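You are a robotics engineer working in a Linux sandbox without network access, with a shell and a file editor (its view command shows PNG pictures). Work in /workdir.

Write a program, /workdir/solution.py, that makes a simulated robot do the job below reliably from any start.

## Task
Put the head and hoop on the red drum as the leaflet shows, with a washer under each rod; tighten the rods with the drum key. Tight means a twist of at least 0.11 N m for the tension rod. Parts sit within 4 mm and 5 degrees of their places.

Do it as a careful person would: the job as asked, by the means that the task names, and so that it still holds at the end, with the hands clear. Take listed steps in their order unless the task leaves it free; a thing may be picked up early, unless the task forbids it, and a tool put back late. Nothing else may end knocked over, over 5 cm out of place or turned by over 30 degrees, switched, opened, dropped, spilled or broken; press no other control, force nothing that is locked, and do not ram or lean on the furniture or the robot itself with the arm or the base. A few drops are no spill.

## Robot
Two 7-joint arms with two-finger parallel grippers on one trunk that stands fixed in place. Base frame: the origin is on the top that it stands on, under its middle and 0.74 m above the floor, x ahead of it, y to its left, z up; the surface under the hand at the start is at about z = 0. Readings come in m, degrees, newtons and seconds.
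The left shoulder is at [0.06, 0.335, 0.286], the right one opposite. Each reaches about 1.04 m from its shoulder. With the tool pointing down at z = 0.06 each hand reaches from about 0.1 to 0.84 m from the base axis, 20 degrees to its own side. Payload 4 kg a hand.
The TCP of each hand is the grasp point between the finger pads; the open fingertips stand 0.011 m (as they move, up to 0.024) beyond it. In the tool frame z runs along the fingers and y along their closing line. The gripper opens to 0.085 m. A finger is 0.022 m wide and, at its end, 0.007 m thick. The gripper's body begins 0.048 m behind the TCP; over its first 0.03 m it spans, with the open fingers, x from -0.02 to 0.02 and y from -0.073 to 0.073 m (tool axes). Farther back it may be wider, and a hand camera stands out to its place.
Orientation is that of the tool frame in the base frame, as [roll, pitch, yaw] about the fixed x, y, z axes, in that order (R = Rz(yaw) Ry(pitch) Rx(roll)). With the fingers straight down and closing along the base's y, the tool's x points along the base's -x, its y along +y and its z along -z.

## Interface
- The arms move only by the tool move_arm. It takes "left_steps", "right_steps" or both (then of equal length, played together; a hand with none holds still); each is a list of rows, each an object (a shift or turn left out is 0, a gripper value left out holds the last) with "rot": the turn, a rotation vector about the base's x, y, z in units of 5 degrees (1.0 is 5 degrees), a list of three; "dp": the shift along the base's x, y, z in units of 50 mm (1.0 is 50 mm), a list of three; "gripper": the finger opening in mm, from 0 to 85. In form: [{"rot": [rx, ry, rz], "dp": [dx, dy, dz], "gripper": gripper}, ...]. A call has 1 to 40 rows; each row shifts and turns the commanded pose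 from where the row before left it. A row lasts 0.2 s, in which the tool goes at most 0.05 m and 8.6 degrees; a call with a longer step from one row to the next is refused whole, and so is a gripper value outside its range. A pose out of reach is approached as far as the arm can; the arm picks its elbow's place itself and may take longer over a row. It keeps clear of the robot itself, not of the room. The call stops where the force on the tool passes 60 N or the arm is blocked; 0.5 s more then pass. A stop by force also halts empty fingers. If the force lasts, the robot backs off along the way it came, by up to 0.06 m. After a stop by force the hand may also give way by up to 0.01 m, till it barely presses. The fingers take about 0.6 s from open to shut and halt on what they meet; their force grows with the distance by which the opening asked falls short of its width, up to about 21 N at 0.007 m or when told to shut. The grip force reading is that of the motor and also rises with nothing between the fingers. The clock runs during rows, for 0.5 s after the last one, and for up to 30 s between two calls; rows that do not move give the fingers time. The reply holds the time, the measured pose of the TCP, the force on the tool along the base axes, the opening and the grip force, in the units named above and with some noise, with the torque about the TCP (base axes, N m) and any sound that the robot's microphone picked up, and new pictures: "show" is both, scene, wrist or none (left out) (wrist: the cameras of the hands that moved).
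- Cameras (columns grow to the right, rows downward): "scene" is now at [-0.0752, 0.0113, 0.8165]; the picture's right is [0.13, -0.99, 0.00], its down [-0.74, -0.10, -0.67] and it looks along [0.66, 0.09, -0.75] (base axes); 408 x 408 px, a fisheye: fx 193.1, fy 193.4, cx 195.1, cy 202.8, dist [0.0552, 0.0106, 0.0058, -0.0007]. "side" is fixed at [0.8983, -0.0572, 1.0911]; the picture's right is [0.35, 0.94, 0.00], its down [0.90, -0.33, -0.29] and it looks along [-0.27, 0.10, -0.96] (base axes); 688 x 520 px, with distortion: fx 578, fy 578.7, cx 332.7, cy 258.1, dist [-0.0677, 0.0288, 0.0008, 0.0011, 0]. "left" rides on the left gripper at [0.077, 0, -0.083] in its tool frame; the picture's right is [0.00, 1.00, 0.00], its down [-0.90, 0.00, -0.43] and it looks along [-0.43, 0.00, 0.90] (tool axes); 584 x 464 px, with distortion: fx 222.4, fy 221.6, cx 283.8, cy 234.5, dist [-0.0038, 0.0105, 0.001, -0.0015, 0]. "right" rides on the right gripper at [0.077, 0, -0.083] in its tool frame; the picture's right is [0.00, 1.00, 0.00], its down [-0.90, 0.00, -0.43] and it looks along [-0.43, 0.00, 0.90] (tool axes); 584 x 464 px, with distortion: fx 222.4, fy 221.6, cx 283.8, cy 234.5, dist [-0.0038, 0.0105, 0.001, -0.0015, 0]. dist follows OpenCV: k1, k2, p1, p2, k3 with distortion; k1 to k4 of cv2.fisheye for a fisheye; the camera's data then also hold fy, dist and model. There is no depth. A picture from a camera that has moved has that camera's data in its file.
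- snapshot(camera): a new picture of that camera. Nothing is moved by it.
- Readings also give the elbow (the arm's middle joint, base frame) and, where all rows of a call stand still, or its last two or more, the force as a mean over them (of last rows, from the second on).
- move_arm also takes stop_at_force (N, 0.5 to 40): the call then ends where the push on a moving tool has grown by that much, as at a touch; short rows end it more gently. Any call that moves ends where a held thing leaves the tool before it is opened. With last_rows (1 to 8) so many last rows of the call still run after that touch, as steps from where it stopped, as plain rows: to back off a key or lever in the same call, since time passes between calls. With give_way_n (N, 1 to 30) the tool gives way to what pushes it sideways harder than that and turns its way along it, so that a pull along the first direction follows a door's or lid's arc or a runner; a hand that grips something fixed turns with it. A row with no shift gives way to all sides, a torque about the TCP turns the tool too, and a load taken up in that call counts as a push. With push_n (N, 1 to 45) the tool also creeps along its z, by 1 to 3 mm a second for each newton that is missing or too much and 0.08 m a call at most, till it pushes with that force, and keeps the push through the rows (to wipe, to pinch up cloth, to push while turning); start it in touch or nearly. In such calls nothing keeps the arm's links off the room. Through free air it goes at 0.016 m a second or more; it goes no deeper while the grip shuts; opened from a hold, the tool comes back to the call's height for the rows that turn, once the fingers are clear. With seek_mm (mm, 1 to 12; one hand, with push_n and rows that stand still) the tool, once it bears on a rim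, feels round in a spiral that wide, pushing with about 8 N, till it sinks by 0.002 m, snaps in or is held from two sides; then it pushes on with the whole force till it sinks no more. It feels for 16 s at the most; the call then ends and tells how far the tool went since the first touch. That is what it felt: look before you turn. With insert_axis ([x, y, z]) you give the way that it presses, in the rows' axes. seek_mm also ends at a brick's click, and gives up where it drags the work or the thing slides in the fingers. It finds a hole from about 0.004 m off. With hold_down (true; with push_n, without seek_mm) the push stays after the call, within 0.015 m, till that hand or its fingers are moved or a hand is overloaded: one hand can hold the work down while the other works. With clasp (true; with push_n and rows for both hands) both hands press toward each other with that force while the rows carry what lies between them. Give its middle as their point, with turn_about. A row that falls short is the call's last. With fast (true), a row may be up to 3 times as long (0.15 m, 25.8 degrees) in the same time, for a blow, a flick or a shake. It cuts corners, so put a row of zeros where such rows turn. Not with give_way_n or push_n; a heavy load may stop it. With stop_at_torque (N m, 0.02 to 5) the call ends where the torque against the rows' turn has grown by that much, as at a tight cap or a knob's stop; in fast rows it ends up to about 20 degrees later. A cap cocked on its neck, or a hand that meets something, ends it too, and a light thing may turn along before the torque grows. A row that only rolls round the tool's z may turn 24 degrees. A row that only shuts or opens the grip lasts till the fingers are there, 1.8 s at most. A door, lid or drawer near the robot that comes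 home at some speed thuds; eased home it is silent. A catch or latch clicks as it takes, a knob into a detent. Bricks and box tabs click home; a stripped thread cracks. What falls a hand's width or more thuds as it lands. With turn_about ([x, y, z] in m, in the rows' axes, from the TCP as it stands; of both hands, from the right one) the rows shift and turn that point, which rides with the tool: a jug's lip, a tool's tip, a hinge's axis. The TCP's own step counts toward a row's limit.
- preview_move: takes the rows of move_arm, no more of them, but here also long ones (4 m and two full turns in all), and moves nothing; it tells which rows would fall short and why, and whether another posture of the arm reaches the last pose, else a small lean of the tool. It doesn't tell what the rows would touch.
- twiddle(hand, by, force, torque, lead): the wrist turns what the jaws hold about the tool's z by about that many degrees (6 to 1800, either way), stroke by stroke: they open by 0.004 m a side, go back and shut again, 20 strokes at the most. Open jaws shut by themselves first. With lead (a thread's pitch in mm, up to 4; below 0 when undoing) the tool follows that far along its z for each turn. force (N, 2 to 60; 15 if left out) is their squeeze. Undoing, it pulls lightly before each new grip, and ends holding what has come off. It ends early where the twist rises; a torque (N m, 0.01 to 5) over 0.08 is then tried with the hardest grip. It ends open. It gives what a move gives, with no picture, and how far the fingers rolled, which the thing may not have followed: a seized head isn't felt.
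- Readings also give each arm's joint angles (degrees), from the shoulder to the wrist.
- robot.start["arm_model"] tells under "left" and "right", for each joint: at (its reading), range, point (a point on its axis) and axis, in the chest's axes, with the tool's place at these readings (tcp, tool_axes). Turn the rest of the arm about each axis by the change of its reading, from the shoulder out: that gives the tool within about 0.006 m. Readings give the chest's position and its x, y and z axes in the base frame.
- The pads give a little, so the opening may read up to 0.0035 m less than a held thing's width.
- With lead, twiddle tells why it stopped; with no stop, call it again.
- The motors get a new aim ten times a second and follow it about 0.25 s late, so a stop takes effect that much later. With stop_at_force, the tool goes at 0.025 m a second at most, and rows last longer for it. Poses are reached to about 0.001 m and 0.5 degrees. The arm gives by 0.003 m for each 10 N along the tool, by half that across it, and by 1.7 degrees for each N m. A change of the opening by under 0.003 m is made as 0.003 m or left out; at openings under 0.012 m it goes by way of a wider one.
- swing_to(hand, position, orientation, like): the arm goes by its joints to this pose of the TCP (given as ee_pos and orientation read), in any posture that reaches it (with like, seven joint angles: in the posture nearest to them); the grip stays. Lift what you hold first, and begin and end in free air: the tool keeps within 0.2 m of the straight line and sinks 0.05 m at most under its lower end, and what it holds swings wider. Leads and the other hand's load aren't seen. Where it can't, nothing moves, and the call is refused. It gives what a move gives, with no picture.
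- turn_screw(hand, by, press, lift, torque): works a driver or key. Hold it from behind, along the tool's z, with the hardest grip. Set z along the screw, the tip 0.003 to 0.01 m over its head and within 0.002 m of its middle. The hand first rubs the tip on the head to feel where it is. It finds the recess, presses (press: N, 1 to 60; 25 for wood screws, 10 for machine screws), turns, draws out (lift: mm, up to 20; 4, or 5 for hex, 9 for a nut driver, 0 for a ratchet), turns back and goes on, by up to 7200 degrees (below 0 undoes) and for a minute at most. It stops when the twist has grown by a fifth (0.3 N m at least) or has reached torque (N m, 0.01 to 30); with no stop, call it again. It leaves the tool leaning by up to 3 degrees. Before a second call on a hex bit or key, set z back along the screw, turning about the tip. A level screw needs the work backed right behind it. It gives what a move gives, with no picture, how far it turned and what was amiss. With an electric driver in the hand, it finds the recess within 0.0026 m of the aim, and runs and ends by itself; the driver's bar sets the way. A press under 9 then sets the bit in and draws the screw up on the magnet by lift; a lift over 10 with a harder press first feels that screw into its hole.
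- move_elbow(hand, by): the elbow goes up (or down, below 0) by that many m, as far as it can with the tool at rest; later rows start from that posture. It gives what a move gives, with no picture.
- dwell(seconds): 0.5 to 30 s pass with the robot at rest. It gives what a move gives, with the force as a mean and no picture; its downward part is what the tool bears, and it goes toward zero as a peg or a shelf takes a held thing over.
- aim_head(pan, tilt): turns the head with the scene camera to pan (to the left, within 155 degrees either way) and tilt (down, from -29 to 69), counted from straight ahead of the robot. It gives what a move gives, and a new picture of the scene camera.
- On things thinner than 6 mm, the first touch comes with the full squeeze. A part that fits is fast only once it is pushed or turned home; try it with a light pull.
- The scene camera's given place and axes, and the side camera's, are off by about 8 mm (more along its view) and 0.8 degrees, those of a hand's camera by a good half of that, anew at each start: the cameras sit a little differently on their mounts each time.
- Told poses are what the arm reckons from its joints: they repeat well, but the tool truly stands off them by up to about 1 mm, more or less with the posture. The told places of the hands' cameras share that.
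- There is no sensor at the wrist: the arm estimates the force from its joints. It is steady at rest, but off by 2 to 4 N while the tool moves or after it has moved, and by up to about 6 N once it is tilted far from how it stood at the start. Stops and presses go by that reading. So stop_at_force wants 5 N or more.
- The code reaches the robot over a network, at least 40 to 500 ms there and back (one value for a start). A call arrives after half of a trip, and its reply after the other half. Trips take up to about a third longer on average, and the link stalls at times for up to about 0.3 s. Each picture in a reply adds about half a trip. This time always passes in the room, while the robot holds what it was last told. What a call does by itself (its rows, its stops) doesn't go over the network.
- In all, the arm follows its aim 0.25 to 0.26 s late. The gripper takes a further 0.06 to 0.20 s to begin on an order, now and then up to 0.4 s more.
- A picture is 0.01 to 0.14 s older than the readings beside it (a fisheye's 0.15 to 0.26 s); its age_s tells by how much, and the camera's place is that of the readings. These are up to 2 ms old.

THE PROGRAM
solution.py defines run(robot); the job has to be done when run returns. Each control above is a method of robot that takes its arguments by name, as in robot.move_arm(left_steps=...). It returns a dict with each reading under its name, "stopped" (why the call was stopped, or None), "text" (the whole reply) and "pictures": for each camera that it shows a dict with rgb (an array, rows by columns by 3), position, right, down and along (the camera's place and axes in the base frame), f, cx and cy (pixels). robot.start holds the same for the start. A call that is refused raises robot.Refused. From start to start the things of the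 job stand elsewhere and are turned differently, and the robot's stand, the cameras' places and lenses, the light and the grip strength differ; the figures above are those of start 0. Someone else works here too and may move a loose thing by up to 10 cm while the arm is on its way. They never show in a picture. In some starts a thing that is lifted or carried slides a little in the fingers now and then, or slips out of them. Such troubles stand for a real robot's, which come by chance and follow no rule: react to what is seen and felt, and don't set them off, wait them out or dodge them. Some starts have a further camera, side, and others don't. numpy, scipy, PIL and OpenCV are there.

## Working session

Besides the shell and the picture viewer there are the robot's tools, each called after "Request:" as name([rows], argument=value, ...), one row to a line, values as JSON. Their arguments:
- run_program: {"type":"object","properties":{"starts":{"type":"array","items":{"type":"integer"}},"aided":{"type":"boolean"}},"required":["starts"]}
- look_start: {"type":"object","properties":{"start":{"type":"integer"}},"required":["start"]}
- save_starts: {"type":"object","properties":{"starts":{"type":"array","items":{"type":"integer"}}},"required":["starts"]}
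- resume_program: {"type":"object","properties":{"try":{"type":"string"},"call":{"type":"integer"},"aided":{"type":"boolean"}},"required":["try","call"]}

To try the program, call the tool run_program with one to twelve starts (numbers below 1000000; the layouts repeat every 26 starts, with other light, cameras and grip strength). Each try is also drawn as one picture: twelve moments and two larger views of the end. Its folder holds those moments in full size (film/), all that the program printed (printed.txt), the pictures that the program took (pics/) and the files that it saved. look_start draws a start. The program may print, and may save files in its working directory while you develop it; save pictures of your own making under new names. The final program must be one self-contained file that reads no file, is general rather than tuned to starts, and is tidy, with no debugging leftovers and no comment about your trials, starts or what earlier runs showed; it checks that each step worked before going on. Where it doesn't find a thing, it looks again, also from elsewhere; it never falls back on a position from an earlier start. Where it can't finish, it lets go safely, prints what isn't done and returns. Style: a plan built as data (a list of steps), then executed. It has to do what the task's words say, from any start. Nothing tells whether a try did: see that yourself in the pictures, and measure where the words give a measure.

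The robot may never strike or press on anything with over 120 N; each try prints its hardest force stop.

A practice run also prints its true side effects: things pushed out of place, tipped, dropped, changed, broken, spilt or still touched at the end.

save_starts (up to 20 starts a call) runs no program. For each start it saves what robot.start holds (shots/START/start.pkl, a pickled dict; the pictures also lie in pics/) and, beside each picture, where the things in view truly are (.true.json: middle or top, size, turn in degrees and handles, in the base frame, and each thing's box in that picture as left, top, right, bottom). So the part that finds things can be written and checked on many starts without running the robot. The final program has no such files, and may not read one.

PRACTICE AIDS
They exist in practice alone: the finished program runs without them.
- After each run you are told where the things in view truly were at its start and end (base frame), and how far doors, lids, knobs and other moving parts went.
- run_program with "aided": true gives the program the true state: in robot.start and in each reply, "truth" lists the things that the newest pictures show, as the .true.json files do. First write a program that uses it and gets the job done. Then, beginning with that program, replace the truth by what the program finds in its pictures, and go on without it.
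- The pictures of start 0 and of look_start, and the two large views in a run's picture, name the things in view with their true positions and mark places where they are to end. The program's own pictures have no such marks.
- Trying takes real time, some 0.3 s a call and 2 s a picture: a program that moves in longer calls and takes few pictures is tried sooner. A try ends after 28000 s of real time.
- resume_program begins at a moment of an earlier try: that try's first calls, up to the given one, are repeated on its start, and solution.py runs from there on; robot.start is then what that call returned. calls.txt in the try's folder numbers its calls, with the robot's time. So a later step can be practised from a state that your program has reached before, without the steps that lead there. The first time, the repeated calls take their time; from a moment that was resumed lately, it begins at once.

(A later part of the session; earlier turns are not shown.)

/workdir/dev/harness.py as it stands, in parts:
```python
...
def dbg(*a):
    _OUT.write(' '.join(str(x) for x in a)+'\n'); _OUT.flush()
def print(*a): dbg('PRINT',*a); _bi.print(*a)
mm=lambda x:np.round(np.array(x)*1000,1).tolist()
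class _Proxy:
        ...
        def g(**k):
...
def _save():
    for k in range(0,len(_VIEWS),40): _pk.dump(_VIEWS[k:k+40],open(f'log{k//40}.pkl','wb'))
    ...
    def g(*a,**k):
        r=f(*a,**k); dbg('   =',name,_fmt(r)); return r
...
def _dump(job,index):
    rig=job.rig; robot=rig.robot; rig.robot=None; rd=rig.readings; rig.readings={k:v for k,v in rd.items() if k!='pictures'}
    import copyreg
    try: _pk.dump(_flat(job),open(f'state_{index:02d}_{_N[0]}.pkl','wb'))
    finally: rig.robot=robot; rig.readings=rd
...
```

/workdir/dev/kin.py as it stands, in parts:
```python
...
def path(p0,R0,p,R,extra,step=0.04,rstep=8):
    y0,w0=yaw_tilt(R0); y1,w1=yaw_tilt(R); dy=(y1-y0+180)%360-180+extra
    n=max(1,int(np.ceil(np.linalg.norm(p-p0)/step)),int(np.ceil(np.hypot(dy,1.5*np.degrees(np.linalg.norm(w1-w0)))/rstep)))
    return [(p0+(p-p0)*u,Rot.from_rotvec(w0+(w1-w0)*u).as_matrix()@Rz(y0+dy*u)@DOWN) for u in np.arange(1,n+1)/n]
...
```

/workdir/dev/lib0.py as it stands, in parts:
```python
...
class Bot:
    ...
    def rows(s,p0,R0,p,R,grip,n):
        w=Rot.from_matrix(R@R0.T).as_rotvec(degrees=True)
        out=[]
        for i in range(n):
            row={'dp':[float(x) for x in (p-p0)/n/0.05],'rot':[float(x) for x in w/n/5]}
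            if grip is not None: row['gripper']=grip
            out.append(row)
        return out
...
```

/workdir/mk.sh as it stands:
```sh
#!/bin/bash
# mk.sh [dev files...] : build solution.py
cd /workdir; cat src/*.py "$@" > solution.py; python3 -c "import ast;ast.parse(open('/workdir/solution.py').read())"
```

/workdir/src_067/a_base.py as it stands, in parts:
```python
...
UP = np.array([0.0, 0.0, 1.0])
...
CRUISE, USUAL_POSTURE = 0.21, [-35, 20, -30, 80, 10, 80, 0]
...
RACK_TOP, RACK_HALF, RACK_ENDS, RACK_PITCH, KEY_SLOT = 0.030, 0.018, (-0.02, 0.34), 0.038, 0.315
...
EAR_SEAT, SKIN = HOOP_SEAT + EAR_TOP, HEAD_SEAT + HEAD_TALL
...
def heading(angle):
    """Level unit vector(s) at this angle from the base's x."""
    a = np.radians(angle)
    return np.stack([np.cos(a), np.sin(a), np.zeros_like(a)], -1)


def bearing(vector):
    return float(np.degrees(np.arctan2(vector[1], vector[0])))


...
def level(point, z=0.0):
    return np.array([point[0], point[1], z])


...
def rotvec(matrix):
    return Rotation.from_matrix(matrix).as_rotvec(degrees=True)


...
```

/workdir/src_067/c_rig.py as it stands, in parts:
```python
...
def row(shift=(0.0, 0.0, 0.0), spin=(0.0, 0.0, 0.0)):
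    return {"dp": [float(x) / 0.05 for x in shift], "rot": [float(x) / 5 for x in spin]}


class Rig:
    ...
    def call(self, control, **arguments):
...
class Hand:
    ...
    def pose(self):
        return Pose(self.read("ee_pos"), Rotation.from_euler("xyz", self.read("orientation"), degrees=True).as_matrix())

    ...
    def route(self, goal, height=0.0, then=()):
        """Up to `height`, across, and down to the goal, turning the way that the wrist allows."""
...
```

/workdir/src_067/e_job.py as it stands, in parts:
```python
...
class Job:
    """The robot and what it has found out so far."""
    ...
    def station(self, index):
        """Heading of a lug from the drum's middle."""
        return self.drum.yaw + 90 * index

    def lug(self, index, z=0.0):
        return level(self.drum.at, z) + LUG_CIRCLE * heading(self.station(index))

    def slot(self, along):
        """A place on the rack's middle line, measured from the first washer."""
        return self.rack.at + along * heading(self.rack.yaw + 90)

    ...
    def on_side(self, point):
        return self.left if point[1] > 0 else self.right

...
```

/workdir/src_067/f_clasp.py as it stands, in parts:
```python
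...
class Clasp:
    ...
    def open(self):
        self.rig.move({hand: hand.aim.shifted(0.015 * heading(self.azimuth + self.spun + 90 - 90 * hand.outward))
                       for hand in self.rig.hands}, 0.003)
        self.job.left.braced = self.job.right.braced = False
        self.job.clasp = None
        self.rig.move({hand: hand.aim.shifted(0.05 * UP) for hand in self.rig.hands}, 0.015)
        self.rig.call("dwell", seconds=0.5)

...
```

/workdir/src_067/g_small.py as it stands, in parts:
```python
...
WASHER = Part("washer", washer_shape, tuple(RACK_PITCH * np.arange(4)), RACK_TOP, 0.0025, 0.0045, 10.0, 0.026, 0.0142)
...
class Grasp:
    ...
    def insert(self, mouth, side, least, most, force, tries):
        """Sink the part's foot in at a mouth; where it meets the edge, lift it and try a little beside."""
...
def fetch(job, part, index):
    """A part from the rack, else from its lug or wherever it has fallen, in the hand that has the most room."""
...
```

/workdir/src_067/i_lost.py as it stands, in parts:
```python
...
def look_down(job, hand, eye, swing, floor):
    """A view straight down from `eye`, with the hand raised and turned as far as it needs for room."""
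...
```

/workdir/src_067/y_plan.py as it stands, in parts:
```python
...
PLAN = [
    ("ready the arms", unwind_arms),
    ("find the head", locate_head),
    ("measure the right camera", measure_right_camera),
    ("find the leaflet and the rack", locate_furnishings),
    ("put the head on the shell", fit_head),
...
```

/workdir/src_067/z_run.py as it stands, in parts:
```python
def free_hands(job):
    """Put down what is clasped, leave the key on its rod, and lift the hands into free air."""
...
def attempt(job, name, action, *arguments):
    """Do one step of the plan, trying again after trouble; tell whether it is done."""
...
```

```bash
cd /workdir && python3 - <<'E'
import glob,os
c=[l.split() for l in open('runs/067_start85/calls.txt') if l[0].isdigit()]
s=[(int(x[0]),x[1]) for x in c if x[3]=='snapshot']
p=sorted([os.path.basename(f)[:-4] for f in glob.glob('runs/067_start85/pics/*.png') if not os.path.basename(f).startswith('000')])
print(len(s),len(p),len(c))
for a,b in list(zip(s,p))[40:]: print(a,b,end='; ')
E
sed -n 215,256p runs/067_start85/calls.txt | tr '\n' ';'
```

```text
122 122 389
(116, '211.6') 142_right; (124, '221.2') 150_right; (126, '225.8') 153_right; (133, '238.6') 161_right; (135, '240.0') 163_right; (141, '247.2') 169_right; (143, '254.2') 172_right; (154, '270.2') 184_right; (156, '273.0') 186_right; (158, '276.6') 188_right; (160, '281.1') 190_right; (162, '286.6') 193_right; (164, '291.2') 195_right; (166, '292.7') 197_right; (177, '313.3') 209_left; (179, '314.9') 211_left; (188, '331.4') 221_right; (190, '334.6') 223_right; (192, '339.0') 226_right; (194, '342.9') 228_right; (196, '345.9') 230_right; (198, '348.7') 232_right; (201, '356.5') 235_left; (203, '359.6') 238_left; (205, '362.4') 240_left; (208, '369.7') 243_right; (210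, '374.7') 245_right; (213, '382.8') 249_left; (215, '387.6') 251_left; (217, '391.9') 253_left; (220, '400.3') 257_right; (222, '405.3') 259_right; (232, '427.2') 270_right; (234, '430.1') 272_right; (236, '433.6') 274_right; (238, '438.2') 276_right; (240, '443.7') 278_right; (242, '448.2') 281_right; (244, '449.8') 283_right; (254, '469.1') 293_left; (256, '470.7') 295_left; (267, '489.7') 307_right; (269, '492.9') 309_right; (271, '497.3') 311_right; (273, '501.3') 314_right; (275, '504.1') 316_right; (277, '507.0') 318_right; (280, '514.8') 321_left; (282, '517.8') 323_left; (284, '520.7') 325_left; (287, '528.0') 329_right; (289, '533.0') 331_right; (292, '541.2') 334_left; (294, '546.0') 336_left; (297, '554.1') 339_right; (299, '559.3') 342_right; (302, '567.8') 345_left; (305, '576.2') 348_right; (307, '581.2') 350_right; (318, '608.3') 362_right; (320, '611.4') 364_right; (322, '614.9') 366_right; (324, '619.5') 368_right; (326, '625.0') 371_right; (328, '629.6') 373_right; (330, '631.1') 375_right; (339, '649.5') 384_left; (341, '651.1') 386_left; (351, '669.0') 397_right; (353, '671.4') 399_right; (355, '674.3') 401_right; (357, '677.1') 403_right; (360, '685.0') 406_left; (362, '688.0') 408_left; (364, '690.8') 410_left; (367, '698.1') 414_right; (369, '703.1') 416_right; (372, '711.2') 419_left; (374, '716.0') 421_left; (376, '720.2') 423_left; (379, '728.6') 426_right; (381, '733.6') 429_right; 215 387.6 s snapshot;216 391.6 s move_arm;217 391.9 s snapshot;218 396.0 s move_arm;219 400.2 s move_arm;220 400.3 s snapshot;221 405.2 s move_arm;222 405.3 s snapshot;223 412.3 s move_arm;224 413.7 s move_arm;225 414.9 s move_arm;226 416.4 s move_arm;227 417.6 s move_arm;228 418.5 s move_arm;229 419.7 s move_arm;230 422.9 s move_arm;231 427.1 s move_arm;232 427.2 s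 snapshot;233 430.0 s move_arm;234 430.1 s snapshot;235 433.5 s move_arm;236 433.6 s snapshot;237 438.1 s move_arm;238 438.2 s snapshot;239 443.6 s move_arm;240 443.7 s snapshot;241 448.2 s move_arm;242 448.2 s snapshot;243 449.7 s move_arm;244 449.8 s snapshot;245 451.7 s move_arm;246 453.1 s move_arm;247 454.3 s move_arm;248 455.8 s move_arm;249 457.0 s move_arm;250 458.2 s move_arm;251 459.4 s move_arm;252 463.9 s move_arm;253 469.1 s move_arm;254 469.1 s snapshot;255 470.6 s move_arm;256 470.7 s snapshot;
```

Request:
resume_program(try="067_start85", call=226, aided=true)

```text
start 85: the program ran to its end; ended at 419 s after 5 calls; force stops 0; side effects: none; picture: runs/071_start85/film.png
truly, at the start (base frame, m): drum shell middle [0.504, -0.034, 0.05], turned -89.0 degrees; drum head middle [0.56, -0.295, 0.069], turned 90.0 degrees; drum hoop middle [0.508, 0.228, 0.015], turned -2.0 degrees; sleeved washer middle [0.694, -0.17, 0.033], turned 90.0 degrees; sleeved washer middle [0.694, -0.132, 0.033], turned 90.0 degrees; sleeved washer middle [0.694, -0.094, 0.033], turned 90.0 degrees; sleeved washer middle [0.694, -0.056, 0.033], turned 90.0 degrees; tension rod middle [0.694, -0.018, 0.03], turned 90.0 degrees; tension rod middle [0.694, 0.02, 0.03], turned 90.0 degrees; tension rod middle [0.694, 0.058, 0.03], turned 90.0 degrees; tension rod middle [0.694, 0.096, 0.03], turned 90.0 degrees; leaflet middle [0.241, -0.052, 0.133], turned 96.0 degrees
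truly, at the end (base frame, m): drum shell middle [0.504, -0.034, 0.05], turned -89.0 degrees; drum head middle [0.505, -0.034, 0.093], turned 90.0 degrees; drum hoop middle [0.505, -0.034, 0.098], turned 91.0 degrees; sleeved washer middle [0.59, 0.054, 0.097], turned 137.0 degrees; sleeved washer middle [0.418, 0.051, 0.097], turned -134.0 degrees; sleeved washer middle [0.664, -0.075, 0.006], turned -19.0 degrees; sleeved washer middle [0.694, -0.056, 0.033], turned 90.0 degrees; tension rod middle [0.694, -0.018, 0.03], turned 90.0 degrees; tension rod middle [0.694, 0.02, 0.03], turned 90.0 degrees; tension rod middle [0.694, 0.058, 0.03], turned 90.0 degrees; tension rod middle [0.694, 0.096, 0.03], turned 90.0 degrees; drum key middle [0.694, 0.145, 0.05], turned -180.0 degrees; yellow patch lead middle [0.415, 0.532, 0.004]; yellow patch plug middle [0.276, 0.508, 0.008], turned -90.0 degrees; yellow patch plug middle [0.276, 0.556, 0.008], turned -90.0 degrees; green patch lead middle [0.415, 0.625, 0.004]
```

```bash
cd /workdir && cat runs/071_start85/out.txt | cut -c1-600
```

```text
time: 416.4
left_ee_pos: [0.4498, 0.4188, 0.2792]
left_orientation: [-180.0, 0.1, 0.0]
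left_contact_force: [1.2, 0.3, 0.1]
left_ft_torque: [-0.1, 0.06, -0.09]
left_grip_width: 0.0853
left_grasp_force: 0.0
left_joint angles: [-38.3, 17.4, -33.4, 94.3, 10.0, 71.4, 2.8]
left_elbow: [0.1522, 0.4112, 0.688]
right_ee_pos: [0.6948, -0.0575, 0.0615]
right_orientation: [180.0, 0.2, 104.1]
right_contact_force: [-0.1, 0.0, 2.0]
right_ft_torque: [-0.03, 0.1, 0.06]
right_grip_width: 0.0288
right_grasp_force: 0.1
right_joint angles: [15.9, 69.4, -28.0, 37.2, 26.9, 77.4, 71.2]
right_elbow: [0.4392, -0.228, 0.4371]
right joints allow a turn about the tool's z of: [260.0, -110.0]
chest position: [0.0001, -0.0001, 0.286]
chest axes: [[1.0, 0.0, 0.0], [0.0, 1.0, 0.0], [0.0, 0.0, 1.0]]
head pan, tilt: [0.4, 59.2]
tips [694.8, -57.6, 37.8] low 37.1
   WT right {'name': 'sleeved washer', 'centre': [0.664, -0.075, 0.006], 'size': [0.014, 0.014, 0.011], 'yaw': -19.0, 'tilt': 0, 'foot_top_z': [0.0, 0.011]};
  #145 t=417.6 1 r [694.8, -57.5, 62.3] [180.0, 0.2, 104.1] F[0.5, -1.3, 4.1] Tz0.07 w0.0 q7=71.3 
   WT right {'name': 'sleeved washer', 'centre': [0.664, -0.075, 0.006], 'size': [0.014, 0.014, 0.011], 'yaw': -19.0, 'tilt': 0, 'foot_top_z': [0.0, 0.011]}; {'name': 'sleeved washer', 'centre': [0.694, -0.056, 0.032], 'size': [0.014, 0.014, 0.011], 'yaw': 90.0, 'tilt': 0, 'foot_top_z': [0.027, 0.038]};
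  #147 t=418.6 3 r [695.0, -57.7, 82.2] [180.0, 0.2, 104.1] F[-0.2, 0.5, -1.8] Tz-0.13 w0.0 q7=71.8 >> stopped in row 3 (right hand): the held thing left the tool; the commanded pose is now the measured one
   WT right {'name': 'sleeved washer', 'centre': [0.664, -0.075, 0.006], 'size': [0.014, 0.014, 0.011], 'yaw': -19.0, 'tilt': 0, 'foot_top_z': [0.0, 0.011]};
FAIL Traceback (most recent call last):
  File "solution.py", line 2226, in run
    hand.rise(0.03)
    ~~~~~~~~~^^^^^^
  File "solution.py", line 500, in rise
    return self.move(self.within_reach(self.aim.shifted(by * UP)), step, **options)
           ~~~~~~~~~^^^^^^^^^^^^^^^^^^^^^^^^^^^^^^^^^^^^^^^^^^^^^^^^^^^^^^^^^^^^^^^
  File "solution.py", line 497, in move
    return self.rig.move({self: goal}, step, opening, **options)
           ~~~~~~~~~~~~~^^^^^^^^^^^^^^^^^^^^^^^^^^^^^^^^^^^^^^^^
  File "solution.py", line 404, in move
    return self.play(paths, opening, **options)
           ~~~~~~~~~^^^^^^^^^^^^^^^^^^^^^^^^^^^
  File "solution.py", line 395, in play
    stopped = self.call("move_arm", **steps, **options)
  File "solution.py", line 379, in call
    raise Trouble("a part slipped from the fingers")
<run_path>.Trouble: a part slipped from the fingers
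```

```bash
cd /workdir && cp final_067.py solution.py && cat src/b_view.py && cat dv.py && cat dev/s14.py && sed -n 140,175p src/a_base.py
```

```text
# ---------------------------------------------------------------- pictures

def sample(image, pixels):
    flat = pixels.reshape(-1, 2).astype(np.float32)
    padded = np.resize(flat, (-(-len(flat) // 512), 512, 2))
    values = cv2.remap(image, padded, None, cv2.INTER_LINEAR, borderMode=cv2.BORDER_REPLICATE)
    return values.reshape(-1, *image.shape[2:])[:len(flat)].reshape(pixels.shape[:-1] + image.shape[2:])


class View:
    """A hand camera's picture with the place it was taken from."""

    def __init__(self, picture, pose, opening, mount):
        self.picture, self.pose, self.opening = picture, pose, opening
        self.rgb = picture["rgb"].astype(np.float32)
        self.log = np.log(self.rgb + 15)
        told = np.array([picture["right"], picture["down"], picture["along"]], float).T
        self.told = np.array(picture["position"], float), Rotation.from_matrix(told).as_matrix()
        self.tensors = {}
        self.remount(mount)
        self.open_sight = self.outside_gripper()

    def remount(self, mount):
        """Correct the told camera pose by a shift and a turn (rad) in the camera's axes."""
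        self.mount, (place, axes) = mount, self.told
        self.eye = place + axes @ mount[:3]
        self.frame = axes @ Rotation.from_rotvec(mount[3:]).as_matrix()

    def project(self, points):
        c = (points - self.eye) @ self.frame
        depth = np.maximum(c[..., 2], 1e-3)
        x, y = np.clip(c[..., 0] / depth, -3, 3), np.clip(c[..., 1] / depth, -3, 3)
        k1, k2, p1, p2, k3 = self.picture["dist"]
        r2 = x * x + y * y
        flat = np.minimum(r2, 3.2)
        gain = 1 + flat * (k1 + flat * (k2 + flat * k3))
        u = x * gain + 2 * p1 * x * y + p2 * (r2 + 2 * x * x)
        v = y * gain + p1 * (r2 + 2 * y * y) + 2 * p2 * x * y
        p = self.picture
        return np.stack([p["f"] * u + p["cx"], p["fy"] * v + p["cy"]], -1)

    def outside_gripper(self):
        """Mask of the pixels that the hand's own gripper leaves free."""
        half, tip = self.opening / 2, fingertip(self.opening)
        finger = [(0.0125, half - 0.001, tip + 0.001), (0.0125, half + 0.009, tip + 0.001),
                  (0.0135, half - 0.001, tip - 0.04), (0.0135, half + 0.014, tip - 0.03)]
        links = [(0.02, half, tip - 0.04), (0.015, half + 0.022, tip - 0.036), (0.012, half / 2 + 0.044, -0.03),
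                 (0.012, half / 2 + 0.044, -0.065), (0.02, 0.011, -0.056), (0.02, 0.03, -0.07)]
        palm = [(0.019, 0.0, -0.05), (0.019, 0.03, -0.05), (0.035, 0.0, -0.078), (0.035, 0.03, -0.078)]
        mask = np.zeros(self.rgb.shape[:2], np.uint8)
        mask[4:-4, 4:-4] = 1
        for corners in (finger, links, palm):
            for side in (1, -1):
                body = np.array([(x * s, y * side, z) for x, y, z in corners for s in (1, -1)])
                pixels = self.project(self.pose.point(body)).astype(np.int32)
                cv2.fillConvexPoly(mask, cv2.convexHull(pixels), 0)
        return cv2.erode(mask, np.ones((3, 3), np.uint8)).astype(np.float32)

    def sees(self, points):
        return sample(self.open_sight, self.project(points)) > 0.99

    def trace(self, outline):
        """Pixels of an outline and its unit normals in the picture."""
        pixels = self.project(outline[..., :3])
        along = self.project(outline[..., :3] + 2e-4 * outline[..., 3:]) - pixels
        along /= np.linalg.norm(along, axis=-1, keepdims=True) + 1e-12
        return pixels, np.stack([along[..., 1], -along[..., 0]], -1)

    def tensor(self, blur):
        """Colour structure tensor, scaled so that faint and strong edges count nearly alike."""
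        if blur not in self.tensors:
            smooth = cv2.GaussianBlur(self.log, (0, 0), blur)
            gx, gy = (cv2.Scharr(smooth, -1, *d) * (blur + 0.7) / 32 for d in ((1, 0), (0, 1)))
            parts = np.dstack([(gx * gx).sum(2), (gx * gy).sum(2), (gy * gy).sum(2)])
            size = np.sqrt(parts[..., 0] + parts[..., 2])
            floor = 0.04 + 0.6 * cv2.dilate(size, np.ones((3, 3), np.uint8))
            self.tensors[blur] = parts / ((size + 1e-4) * floor)[..., None] * self.open_sight[..., None]
        return self.tensors[blur]

    def edges(self, outline, blur=0.7):
        """For each outline point, about 1 on an edge that runs its way, and 0 on average elsewhere."""
        pixels, n = self.trace(outline)
        t = sample(self.tensor(blur), pixels)
        across = t[..., 0] * n[..., 0] ** 2 + 2 * t[..., 1] * n[..., 0] * n[..., 1] + t[..., 2] * n[..., 1] ** 2
        whole = t[..., 0] + t[..., 2]
        return across * (across / (whole + 1e-6)) ** 2 - 0.31 * whole

    def colours(self, points):
        return sample(self.rgb, self.project(points))

    def dark_line(self, outline, reach, width):
        """Where a dark line of this width crosses the outline's normals, within `reach` pixels."""
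        pixels, normals = self.trace(outline)
        depth = np.median((outline[:, :3] - self.eye) @ self.frame[:, 2])
        blur = np.clip(2.0 * self.picture["f"] * width / depth, 3.5, 10.0)
        steps = np.arange(-reach - 6, reach + 6.01, 0.25)
        across = sample(self.log.mean(2), pixels[:, None] + normals[:, None] * steps[:, None])
        ridge = gaussian_filter1d(across, blur, axis=1, order=2, mode="nearest") * blur ** 2
        rows, best = np.arange(len(ridge)), ridge[:, 26:-26].argmax(1) + 26
        a, b, c = (ridge[rows, best + k] for k in (-1, 0, 1))
        offset = steps[best] + 0.125 * (a - c) / np.minimum(a - 2 * b + c, -1e-9)
        good = self.sees(outline[:, :3]) & (abs(offset) < reach - 0.6) & (b > 0.01)
        return pixels + normals * offset[:, None], normals, good


def agreement(views, outline_in, blur=0.7):
    """Mean edge response of `outline_in(view)` over the points that the views see."""
    total, count = 0.0, 0
    for view in views:
        outline = outline_in(view)
        total += view.edges(outline, blur).sum()
        count += view.sees(outline[:, :3]).sum()
    return total / max(count, 1)


def fit(views, model, guess, steps, blurs=(1.5, 0.7)):
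    """Move `guess` so that the outlines `model(values, view)` lie on edges; also give the match."""
    values, steps = np.array(guess, float), np.array(steps, float)
    for blur in blurs:
        def cost(change):
            moved = values + change * steps
            return -sum(view.edges(model(moved, view), blur).sum() for view in views)
        simplex = np.vstack([np.zeros(len(values)), np.eye(len(values)) * blur])
        found = minimize(cost, simplex[0], method="Nelder-Mead",
                         options={"initial_simplex": simplex, "xatol": 0.03, "fatol": 0.02, "maxfev": 500})
        values = values + found.x * steps
    return values, agreement(views, lambda view: model(values, view))


def grid(centre, reach, step, z=0.0):
    """Level grid of points within `reach` (one value, or one each for x and y) of a centre."""
    rx, ry = np.broadcast_to(reach, 2)
    xs, ys = (np.arange(-round(r / step), round(r / step) + 1) * step for r in (rx, ry))
    return level(centre, z) + np.stack(np.meshgrid(xs, ys, [0.0], indexing="ij"), -1).reshape(-1, 3)


def search(views, outline, origins, blur, count=1):
    """The origins, well apart and best first, at which an outline meets the most edges."""
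    shifts = np.hstack([origins, np.zeros_like(origins)])
    scores = np.concatenate([sum(view.edges(outline + part[:, None], blur).sum(1) for view in views)
                             for part in np.array_split(shifts, -(-len(shifts) // 500))])
    best = []
    for _ in range(count):
        best.append(origins[scores.argmax()])
        scores[np.linalg.norm(origins - best[-1], axis=1) < 0.012] = -np.inf
    return best


def unhidden(outline, view, centre, discs):
    """The outline without the points that level discs (radius, z) around `centre` hide from a view."""
    points, keep = outline[:, :3], np.ones(len(outline), bool)
    for radius, z in discs:
        crossing = points + (view.eye - points) * ((z - points[:, 2]) / (view.eye[2] - points[:, 2]))[:, None]
        keep &= (points[:, 2] > z - 0.0005) | (np.linalg.norm(crossing[:, :2] - centre[:2], axis=1) > radius)
    return outline[keep]
# offline helpers
import glob,pickle,time,numpy as np,cv2
from mont import mont
for f in sorted(glob.glob('/workdir/src/[a-y]_*.py')): exec(compile(open(f).read(),f,'exec'))
def rundir(run): return sorted(glob.glob(f'/workdir/runs/{run}*'))[0]
def load(run): return [l for f in sorted(glob.glob(f'/workdir/runs/{run}/log*.pkl')) for l in pickle.load(open(f,'rb'))]
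def mkview(l,mount=None):
    h=l['cam']; mount=l['mount'] if mount is None else mount[h] if isinstance(mount,dict) else mount
    if 'state' in l:
        s=l['state']; return View(l['pic'],Pose(np.array(s[h+'_ee_pos']),Rotation.from_euler('xyz',s[h+'_orientation'],degrees=True).as_matrix()),s[h+'_grip_width'],mount)
    return View(l['pic'],Pose(l['at'],l['axes']),l['opening'],mount)
_x=np.load('/workdir/cal0.npy'); M0={'right':_x[:6],'left':_x[6:12]}
def draw(v,outlines=(),S=2,box=None,mask=False,gamma=.8,text=None):
    im=(255*(v.rgb[...,::-1]/255)**gamma).astype(np.uint8)
    if mask: im[v.open_sight<.5]=im[v.open_sight<.5]//2+np.array([0,60,0],np.uint8)
    x0,y0,x1,y1=box or (0,0,im.shape[1],im.shape[0])
    im=cv2.copyMakeBorder(im,200,200,200,200,cv2.BORDER_CONSTANT)[y0+200:y1+200,x0+200:x1+200]
    im=cv2.resize(im,None,fx=S,fy=S,interpolation=cv2.INTER_CUBIC if S>=1 else cv2.INTER_AREA)
    for k,o in enumerate(outlines):
        for u in v.project(o[:,:3]): cv2.circle(im,tuple(np.round(((u-[x0,y0]+.5)*S-.5)*16).astype(int).tolist()),16 if S>2.5 else 10,[(0,255,0),(0,0,255),(0,255,255),(255,255,0)][k%4],-1,cv2.LINE_AA,4)
    if text: cv2.putText(im,str(text),(3,14),0,.45,(0,255,255),1)
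    return im
def box_at(v,p,r): u=np.clip(v.project(np.array(p,float)),0,[583,463]).astype(int); return (int(u[0]-r),int(u[1]-r),int(u[0]+r),int(u[1]+r))
mm=lambda x:np.round(np.array(x)*1000,2).tolist()
def tru(l,name): return [t for t in l['truth'] if t['name']==name]
_SLIP=[None]; _JOB=[None]
def _T(hand,names=('tension rod','drum key','sleeved washer')):
    return [t for t in (_ROBOT[0].snapshot(camera=hand.name).get('truth') or []) if t['name'] in names]
def _s(T): return [(t['name'][-3:],t['centre'],t['yaw'],t['tilt']) for t in T]
_travel0=Hand.travel
def _travel(self,goal,height=0.0,opening=None,then=()):
    job=_JOB[0]
    if _SLIP[0] and _SLIP[0][1]!='lug' and job.held is not None and job.held.hand is self and job.held.part.name==_SLIP[0][0] and job.key_on is None and job.pinch is None and norm(level(goal.at-self.aim.at))>0.065:
        name,mode,u,a=_SLIP[0]; _SLIP[0]=None; g=job.held
        if mode=='fall':
            way=self.route(goal,height); n=int(u*(len(way)-1)); way=way[:n+4]+[way[:n+4][-1]]*3
            poses=[self.aim]+way; rows=[row(q.at-p.at,rotvec(q.axes@p.axes.T)) for p,q in zip(poses,poses[1:])]
            rows[max(n-1,0)]['gripper']=g.part.width*1000+9; self.aim=way[-1]; job.rig.call('move_arm',**{self.name+'_steps':rows})
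            dbg('DROP',name,mode,n,'near',mm(way[min(n,len(way)-1)].at))
        else:
            spots=[level(job.drum.at,SKIN)+(0.02+0.055*u)*heading(a)] if mode!='table' else [level(job.drum.at)+(0.15+0.05*u)*heading(self.outward*(60+a/9))]
            side=90*self.outward
            tilt={'edge':turn(-50*heading(side+90)),'flat':turn(45*heading(side)),'table':turn(40*heading(side-90*self.outward+90*self.outward))}[mode]
            p=g.pose(spots[0],side); foot=spots[0]+({'edge':0.007}.get(mode,0.03))*UP
            if mode=='table': tilt=turn(-35*self.outward*heading(0)); p=g.pose(spots[0],0.0)
            _travel0(self,pose_with(g.tip,foot,tilt@p.axes),0.25)
            self.grip(0.04); dbg('DROP',name,mode,mm(foot)); self.rise(0.06)
        self.grip(0.0); raise Trouble('forced slip')
    return _travel0(self,goal,height,opening,then)
Hand.travel=_travel
_aim0=Grasp.aim_at
def _aim(self,foot,side):
    _aim0(self,foot,side)
    if _SLIP[0] and _SLIP[0][1]=='lug' and _SLIP[0][0]==self.part.name:
        u=_SLIP[0][2]; _SLIP[0]=None; self.hand.rise(0.012*(u-0.5) if self.part is not ROD else 0.04*(u-0.8)); self.hand.grip(self.part.width+0.009); self.hand.rig.call('dwell',seconds=1)
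        dbg('DROP',self.part.name,'lug',mm(self.foot),_s([t for t in _T(self.hand) if norm(np.array(t['centre'])-self.foot)<0.06])); raise Trouble('forced slip')
Grasp.aim_at=_aim
def _wreck(job):
    _TAG[0]='wreck'; _small()
    for h in job.rig.hands: h.look()
_ident0=identify
def identify(views,part,place):
    t0=_time.time()
    lo=max((fit_rest(views,rest,place) for rest in RESTS[part.name]),key=lambda l:sum(v.explained(l.outline(v)) for v in views))
    m=np.mean([v.edges(lo.outline(v)).mean() for v in views])
    T=[t for t in (_TRUTH[0] or []) if t['name'].endswith(part.name) and norm(np.array(t['centre'])-place)<0.05]
    dbg('IDENT',part.name,'at',mm(place),f'{m:.2f}',lo.rest.tilt,mm(lo.middle),f'h{bearing(lo.pose.axes[:,0]):.0f}','true',_s(T),f'view {len(_VIEWS)-1} {_time.time()-t0:.0f}s')
    _VIEWS[-1]['ident']=(part.name,place,m)
    return lo if m>KNOWN_BY[part.name] else None
_pinch0=Pinch.__init__
def _pinch(self,job,loose,hands,grips,leans):
    _pinch0(self,job,loose,hands,grips,leans)
    dbg('PINCH',self.hand.name,self.grip,f'lean {norm(side_and_lean(self.tool.axes)[1]):.0f} w{self.hand.opening*1e3:.1f}')
Pinch.__init__=_pinch
_retr0=retrieve
def retrieve(job,part,hand):
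    tag=_TAG[0]; _TAG[0]='retrieve'; dbg('RETRIEVE',part.name,hand.name,f'real {_time.time()-_T0:.0f}')
    try: g=_retr0(job,part,hand)
    finally: _TAG[0]=tag
    T=[t for t in _T(g.hand) if norm(np.array(t['centre'])-g.foot)<0.04]
    dbg('GOT',part.name,'foot',mm(g.foot),f'w{g.hand.opening*1e3:.1f}',_s(T),f'real {_time.time()-_T0:.0f}'); return g
def _visit(job,k): Strokes(job,k)
def _drops(job,first=0):
    rng=np.random.default_rng(int(job.drum.yaw*100)%1000)
    w=int(rng.integers(4)) if rng.random()<0.5 else -1; r=rng.permutation(4)[:2]
    steps=[(7+k,f'washer {k}',put_washer,k,('washer','lug',rng.random(),0) if k==w else None) for k in range(4)]
    steps+=[(11+k,f'rod {k}',put_rod,k,('rod','lug' if k==r[0] else 'fall',rng.random()*(1 if k==r[0] else 0.3),0) if k==r[0] or k==r[1] and rng.random()<0.5 else None) for k in range(4)]
    modes=['lug','fall',str(rng.choice(['edge','flat'])),str(rng.choice(['table','fall']))]; rng.shuffle(modes)
    steps+=[(15+k,f'key {k}',_visit,k,('key',modes[k],rng.random(),rng.uniform(0,360))) for k in range(4)]
    for i,name,f,k,slip in steps:
        if i<first or f is put_rod and k not in job.washers or f is _visit and k not in job.rods: continue
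        _TAG[0]=f.__name__; dbg('STEP',i,name,f'real {_time.time()-_T0:.0f} robot {job.rig.readings["time"]}'); _SLIP[0]=slip
        if not attempt(job,name,f,k):
            dbg('GAVEUP',name); _wreck(job); give_up(job,[])
            if f is _visit: return
        _SLIP[0]=None; _dump(job,i)
    dbg('STEP 23 back'); attempt(job,'back',return_key); clear_hands(job); dbg('STEP 25 end',f'real {_time.time()-_T0:.0f}')
def run(robot):
    _MOST[0]=1500; _LONGEST[0]=5400
    robot=_ROBOT[0]=_Proxy(robot); job=_JOB[0]=Job(robot)
    try:
        for i,(name,f,*a) in enumerate(PLAN[:7]):
            _TAG[0]=f.__name__; dbg('STEP',i,name,f'real {_time.time()-_T0:.0f} robot {job.rig.readings["time"]}')
            if not attempt(job,name,f,*a): dbg('GAVEUP',name); _save(); return
        _dump(job,6); _drops(job)
    except Exception: dbg('FAIL',_tb.format_exc())
    _save()
    sides = [segment(foot + low * UP, foot + high * UP, int((high - low) / 0.0015))
             for foot in radius * heading(toward + np.array([90, -90]))]
    return np.vstack([arc(radius, high, 28), arc(radius, low, 14, toward - 90, toward + 90), *sides])


def block(eye, size, top, rounding):
    """The silhouette of an upright box with rounded edges, as seen from `eye`."""
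    half, centre, edges = np.diag(np.array(size) / 2 - rounding), (top - size[2] / 2) * UP, []
    for k, s, t in product(range(3), (1, -1), (1, -1)):
        along, a, b = half[k], s * half[k - 1], t * half[k - 2]
        sight = eye - centre - a - b
        if (sight @ a) * (sight @ b) < 0:
            out = np.cross(along, sight)
            middle = centre + a + b + rounding * out / norm(out) * np.sign(out @ (a + b))
            edges.append(segment(middle - along, middle + along, 5 + int(size[k] / 0.004)))
    return np.vstack(edges)


def placed(outline, origin, yaw=0.0, tilt=(0.0, 0.0)):
    axes = turn([tilt[0], tilt[1], 0.0]) @ turn(yaw * UP)
    return np.hstack([outline[:, :3] @ axes.T + origin, outline[:, 3:] @ axes.T])
```

```bash
cd /workdir && cat > dev/s20.py <<'E'
def _W_all():
    T={}
    for cam in ('scene','left','right'):
        for t in (_ROBOT[0].snapshot(camera=cam).get('truth') or []):
            if t['name']=='sleeved washer': T[tuple(t['centre'])]=t
    return list(T.values())
def _s(T): return [(t['centre'],t['yaw'],t['tilt'],t.get('foot_top_z')) for t in T]
def _fall(job,g,k,u):
    self=g.hand; side=job.station(k); goal=g.pose(job.lug(k,EAR_SEAT)+0.035*UP-0.022*heading(side),side)
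    way=self.route(goal,CRUISE); n=int(u*(len(way)-1)); way=way[:n+4]+[way[:n+4][-1]]*3
    poses=[self.aim]+way; rows=[row(q.at-p.at,rotvec(q.axes@p.axes.T)) for p,q in zip(poses,poses[1:])]
    rows[max(n-1,0)]['gripper']=g.part.width*1000+7; self.aim=way[-1]; job.rig.call('move_arm',**{self.name+'_steps':rows[:40]})
    dbg('DROP',k,f'u{u:.2f}',n,len(way),'near',mm(way[min(n,len(way)-1)].at)); job.held=None; self.aim=self.pose
def _close(job,place):
    hand, floor = job.on_side(place), place[2]
    free = bearing(place - job.drum.at) + 180 * (floor == SKIN)
    eyes = [level(place, 0.24 + floor / 2) + 0.045 * heading(free + a) for a in (65, -65)]
    for eye, swing in zip(eyes, (35, -35)):
        look_down(job, hand, eye, swing, floor); _VIEWS[-1]['close']=place
def run(robot):
    _MOST[0]=600
    robot=_ROBOT[0]=_Proxy(robot); job=Job(robot)
    try:
        for i,(name,f,*a) in enumerate(PLAN[:7]):
            _TAG[0]=f.__name__; dbg('STEP',i,name,f'real {_time.time()-_T0:.0f} robot {job.rig.readings["time"]}')
            if not attempt(job,name,f,*a): dbg('GAVEUP',name); _save(); return
        _dump(job,6); del _VIEWS[:]
        rng=np.random.default_rng(int(job.drum.yaw*100)%1000)
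        for k in range(4):
            try: _fall(job,fetch(job,WASHER,k),k,rng.random()*(0.5 if k%2 else 0.9))
            except Trouble as t: dbg('TROUBLE',t); free_hands(job)
        del _VIEWS[:]; _TAG[0]='over'
        over_rack = level(job.slot(0.21), 0.28) + 0.03 * heading(0)
        eyes=[level(job.drum.at, 0.30) + 0.16 * heading(a) for a in (-120, -60, 0, 60, 120)]; eyes.insert(3,over_rack)
        T={}
        for eye in [level(job.drum.at, 0.33)]+eyes:
            look_down(job, job.on_side(eye), eye, 0.0, 0.0); _VIEWS[-1]['truth']=_TRUTH[0]
            for t in _TRUTH[0] or []:
                if t['name']=='sleeved washer': T[tuple(t['centre'])]=t
        dbg('LIE',_s(T.values()),'drum',mm(job.drum.at)); _dump(job,7); _TAG[0]='close'
        for t in T.values():
            c=np.array(t['centre']); floor=SKIN if c[2]>0.09 else RACK_TOP if c[2]>0.025 else 0.0
            try: _close(job,level(c,floor)+level(rng.normal(0,0.003,2)))
            except Trouble as e: dbg('TROUBLE',e)
        _dump(job,8)
    except Exception: dbg('FAIL',_tb.format_exc())
    _save()
E
./mk.sh dev/harness.py dev/s20.py
```

```text
(no output)
```

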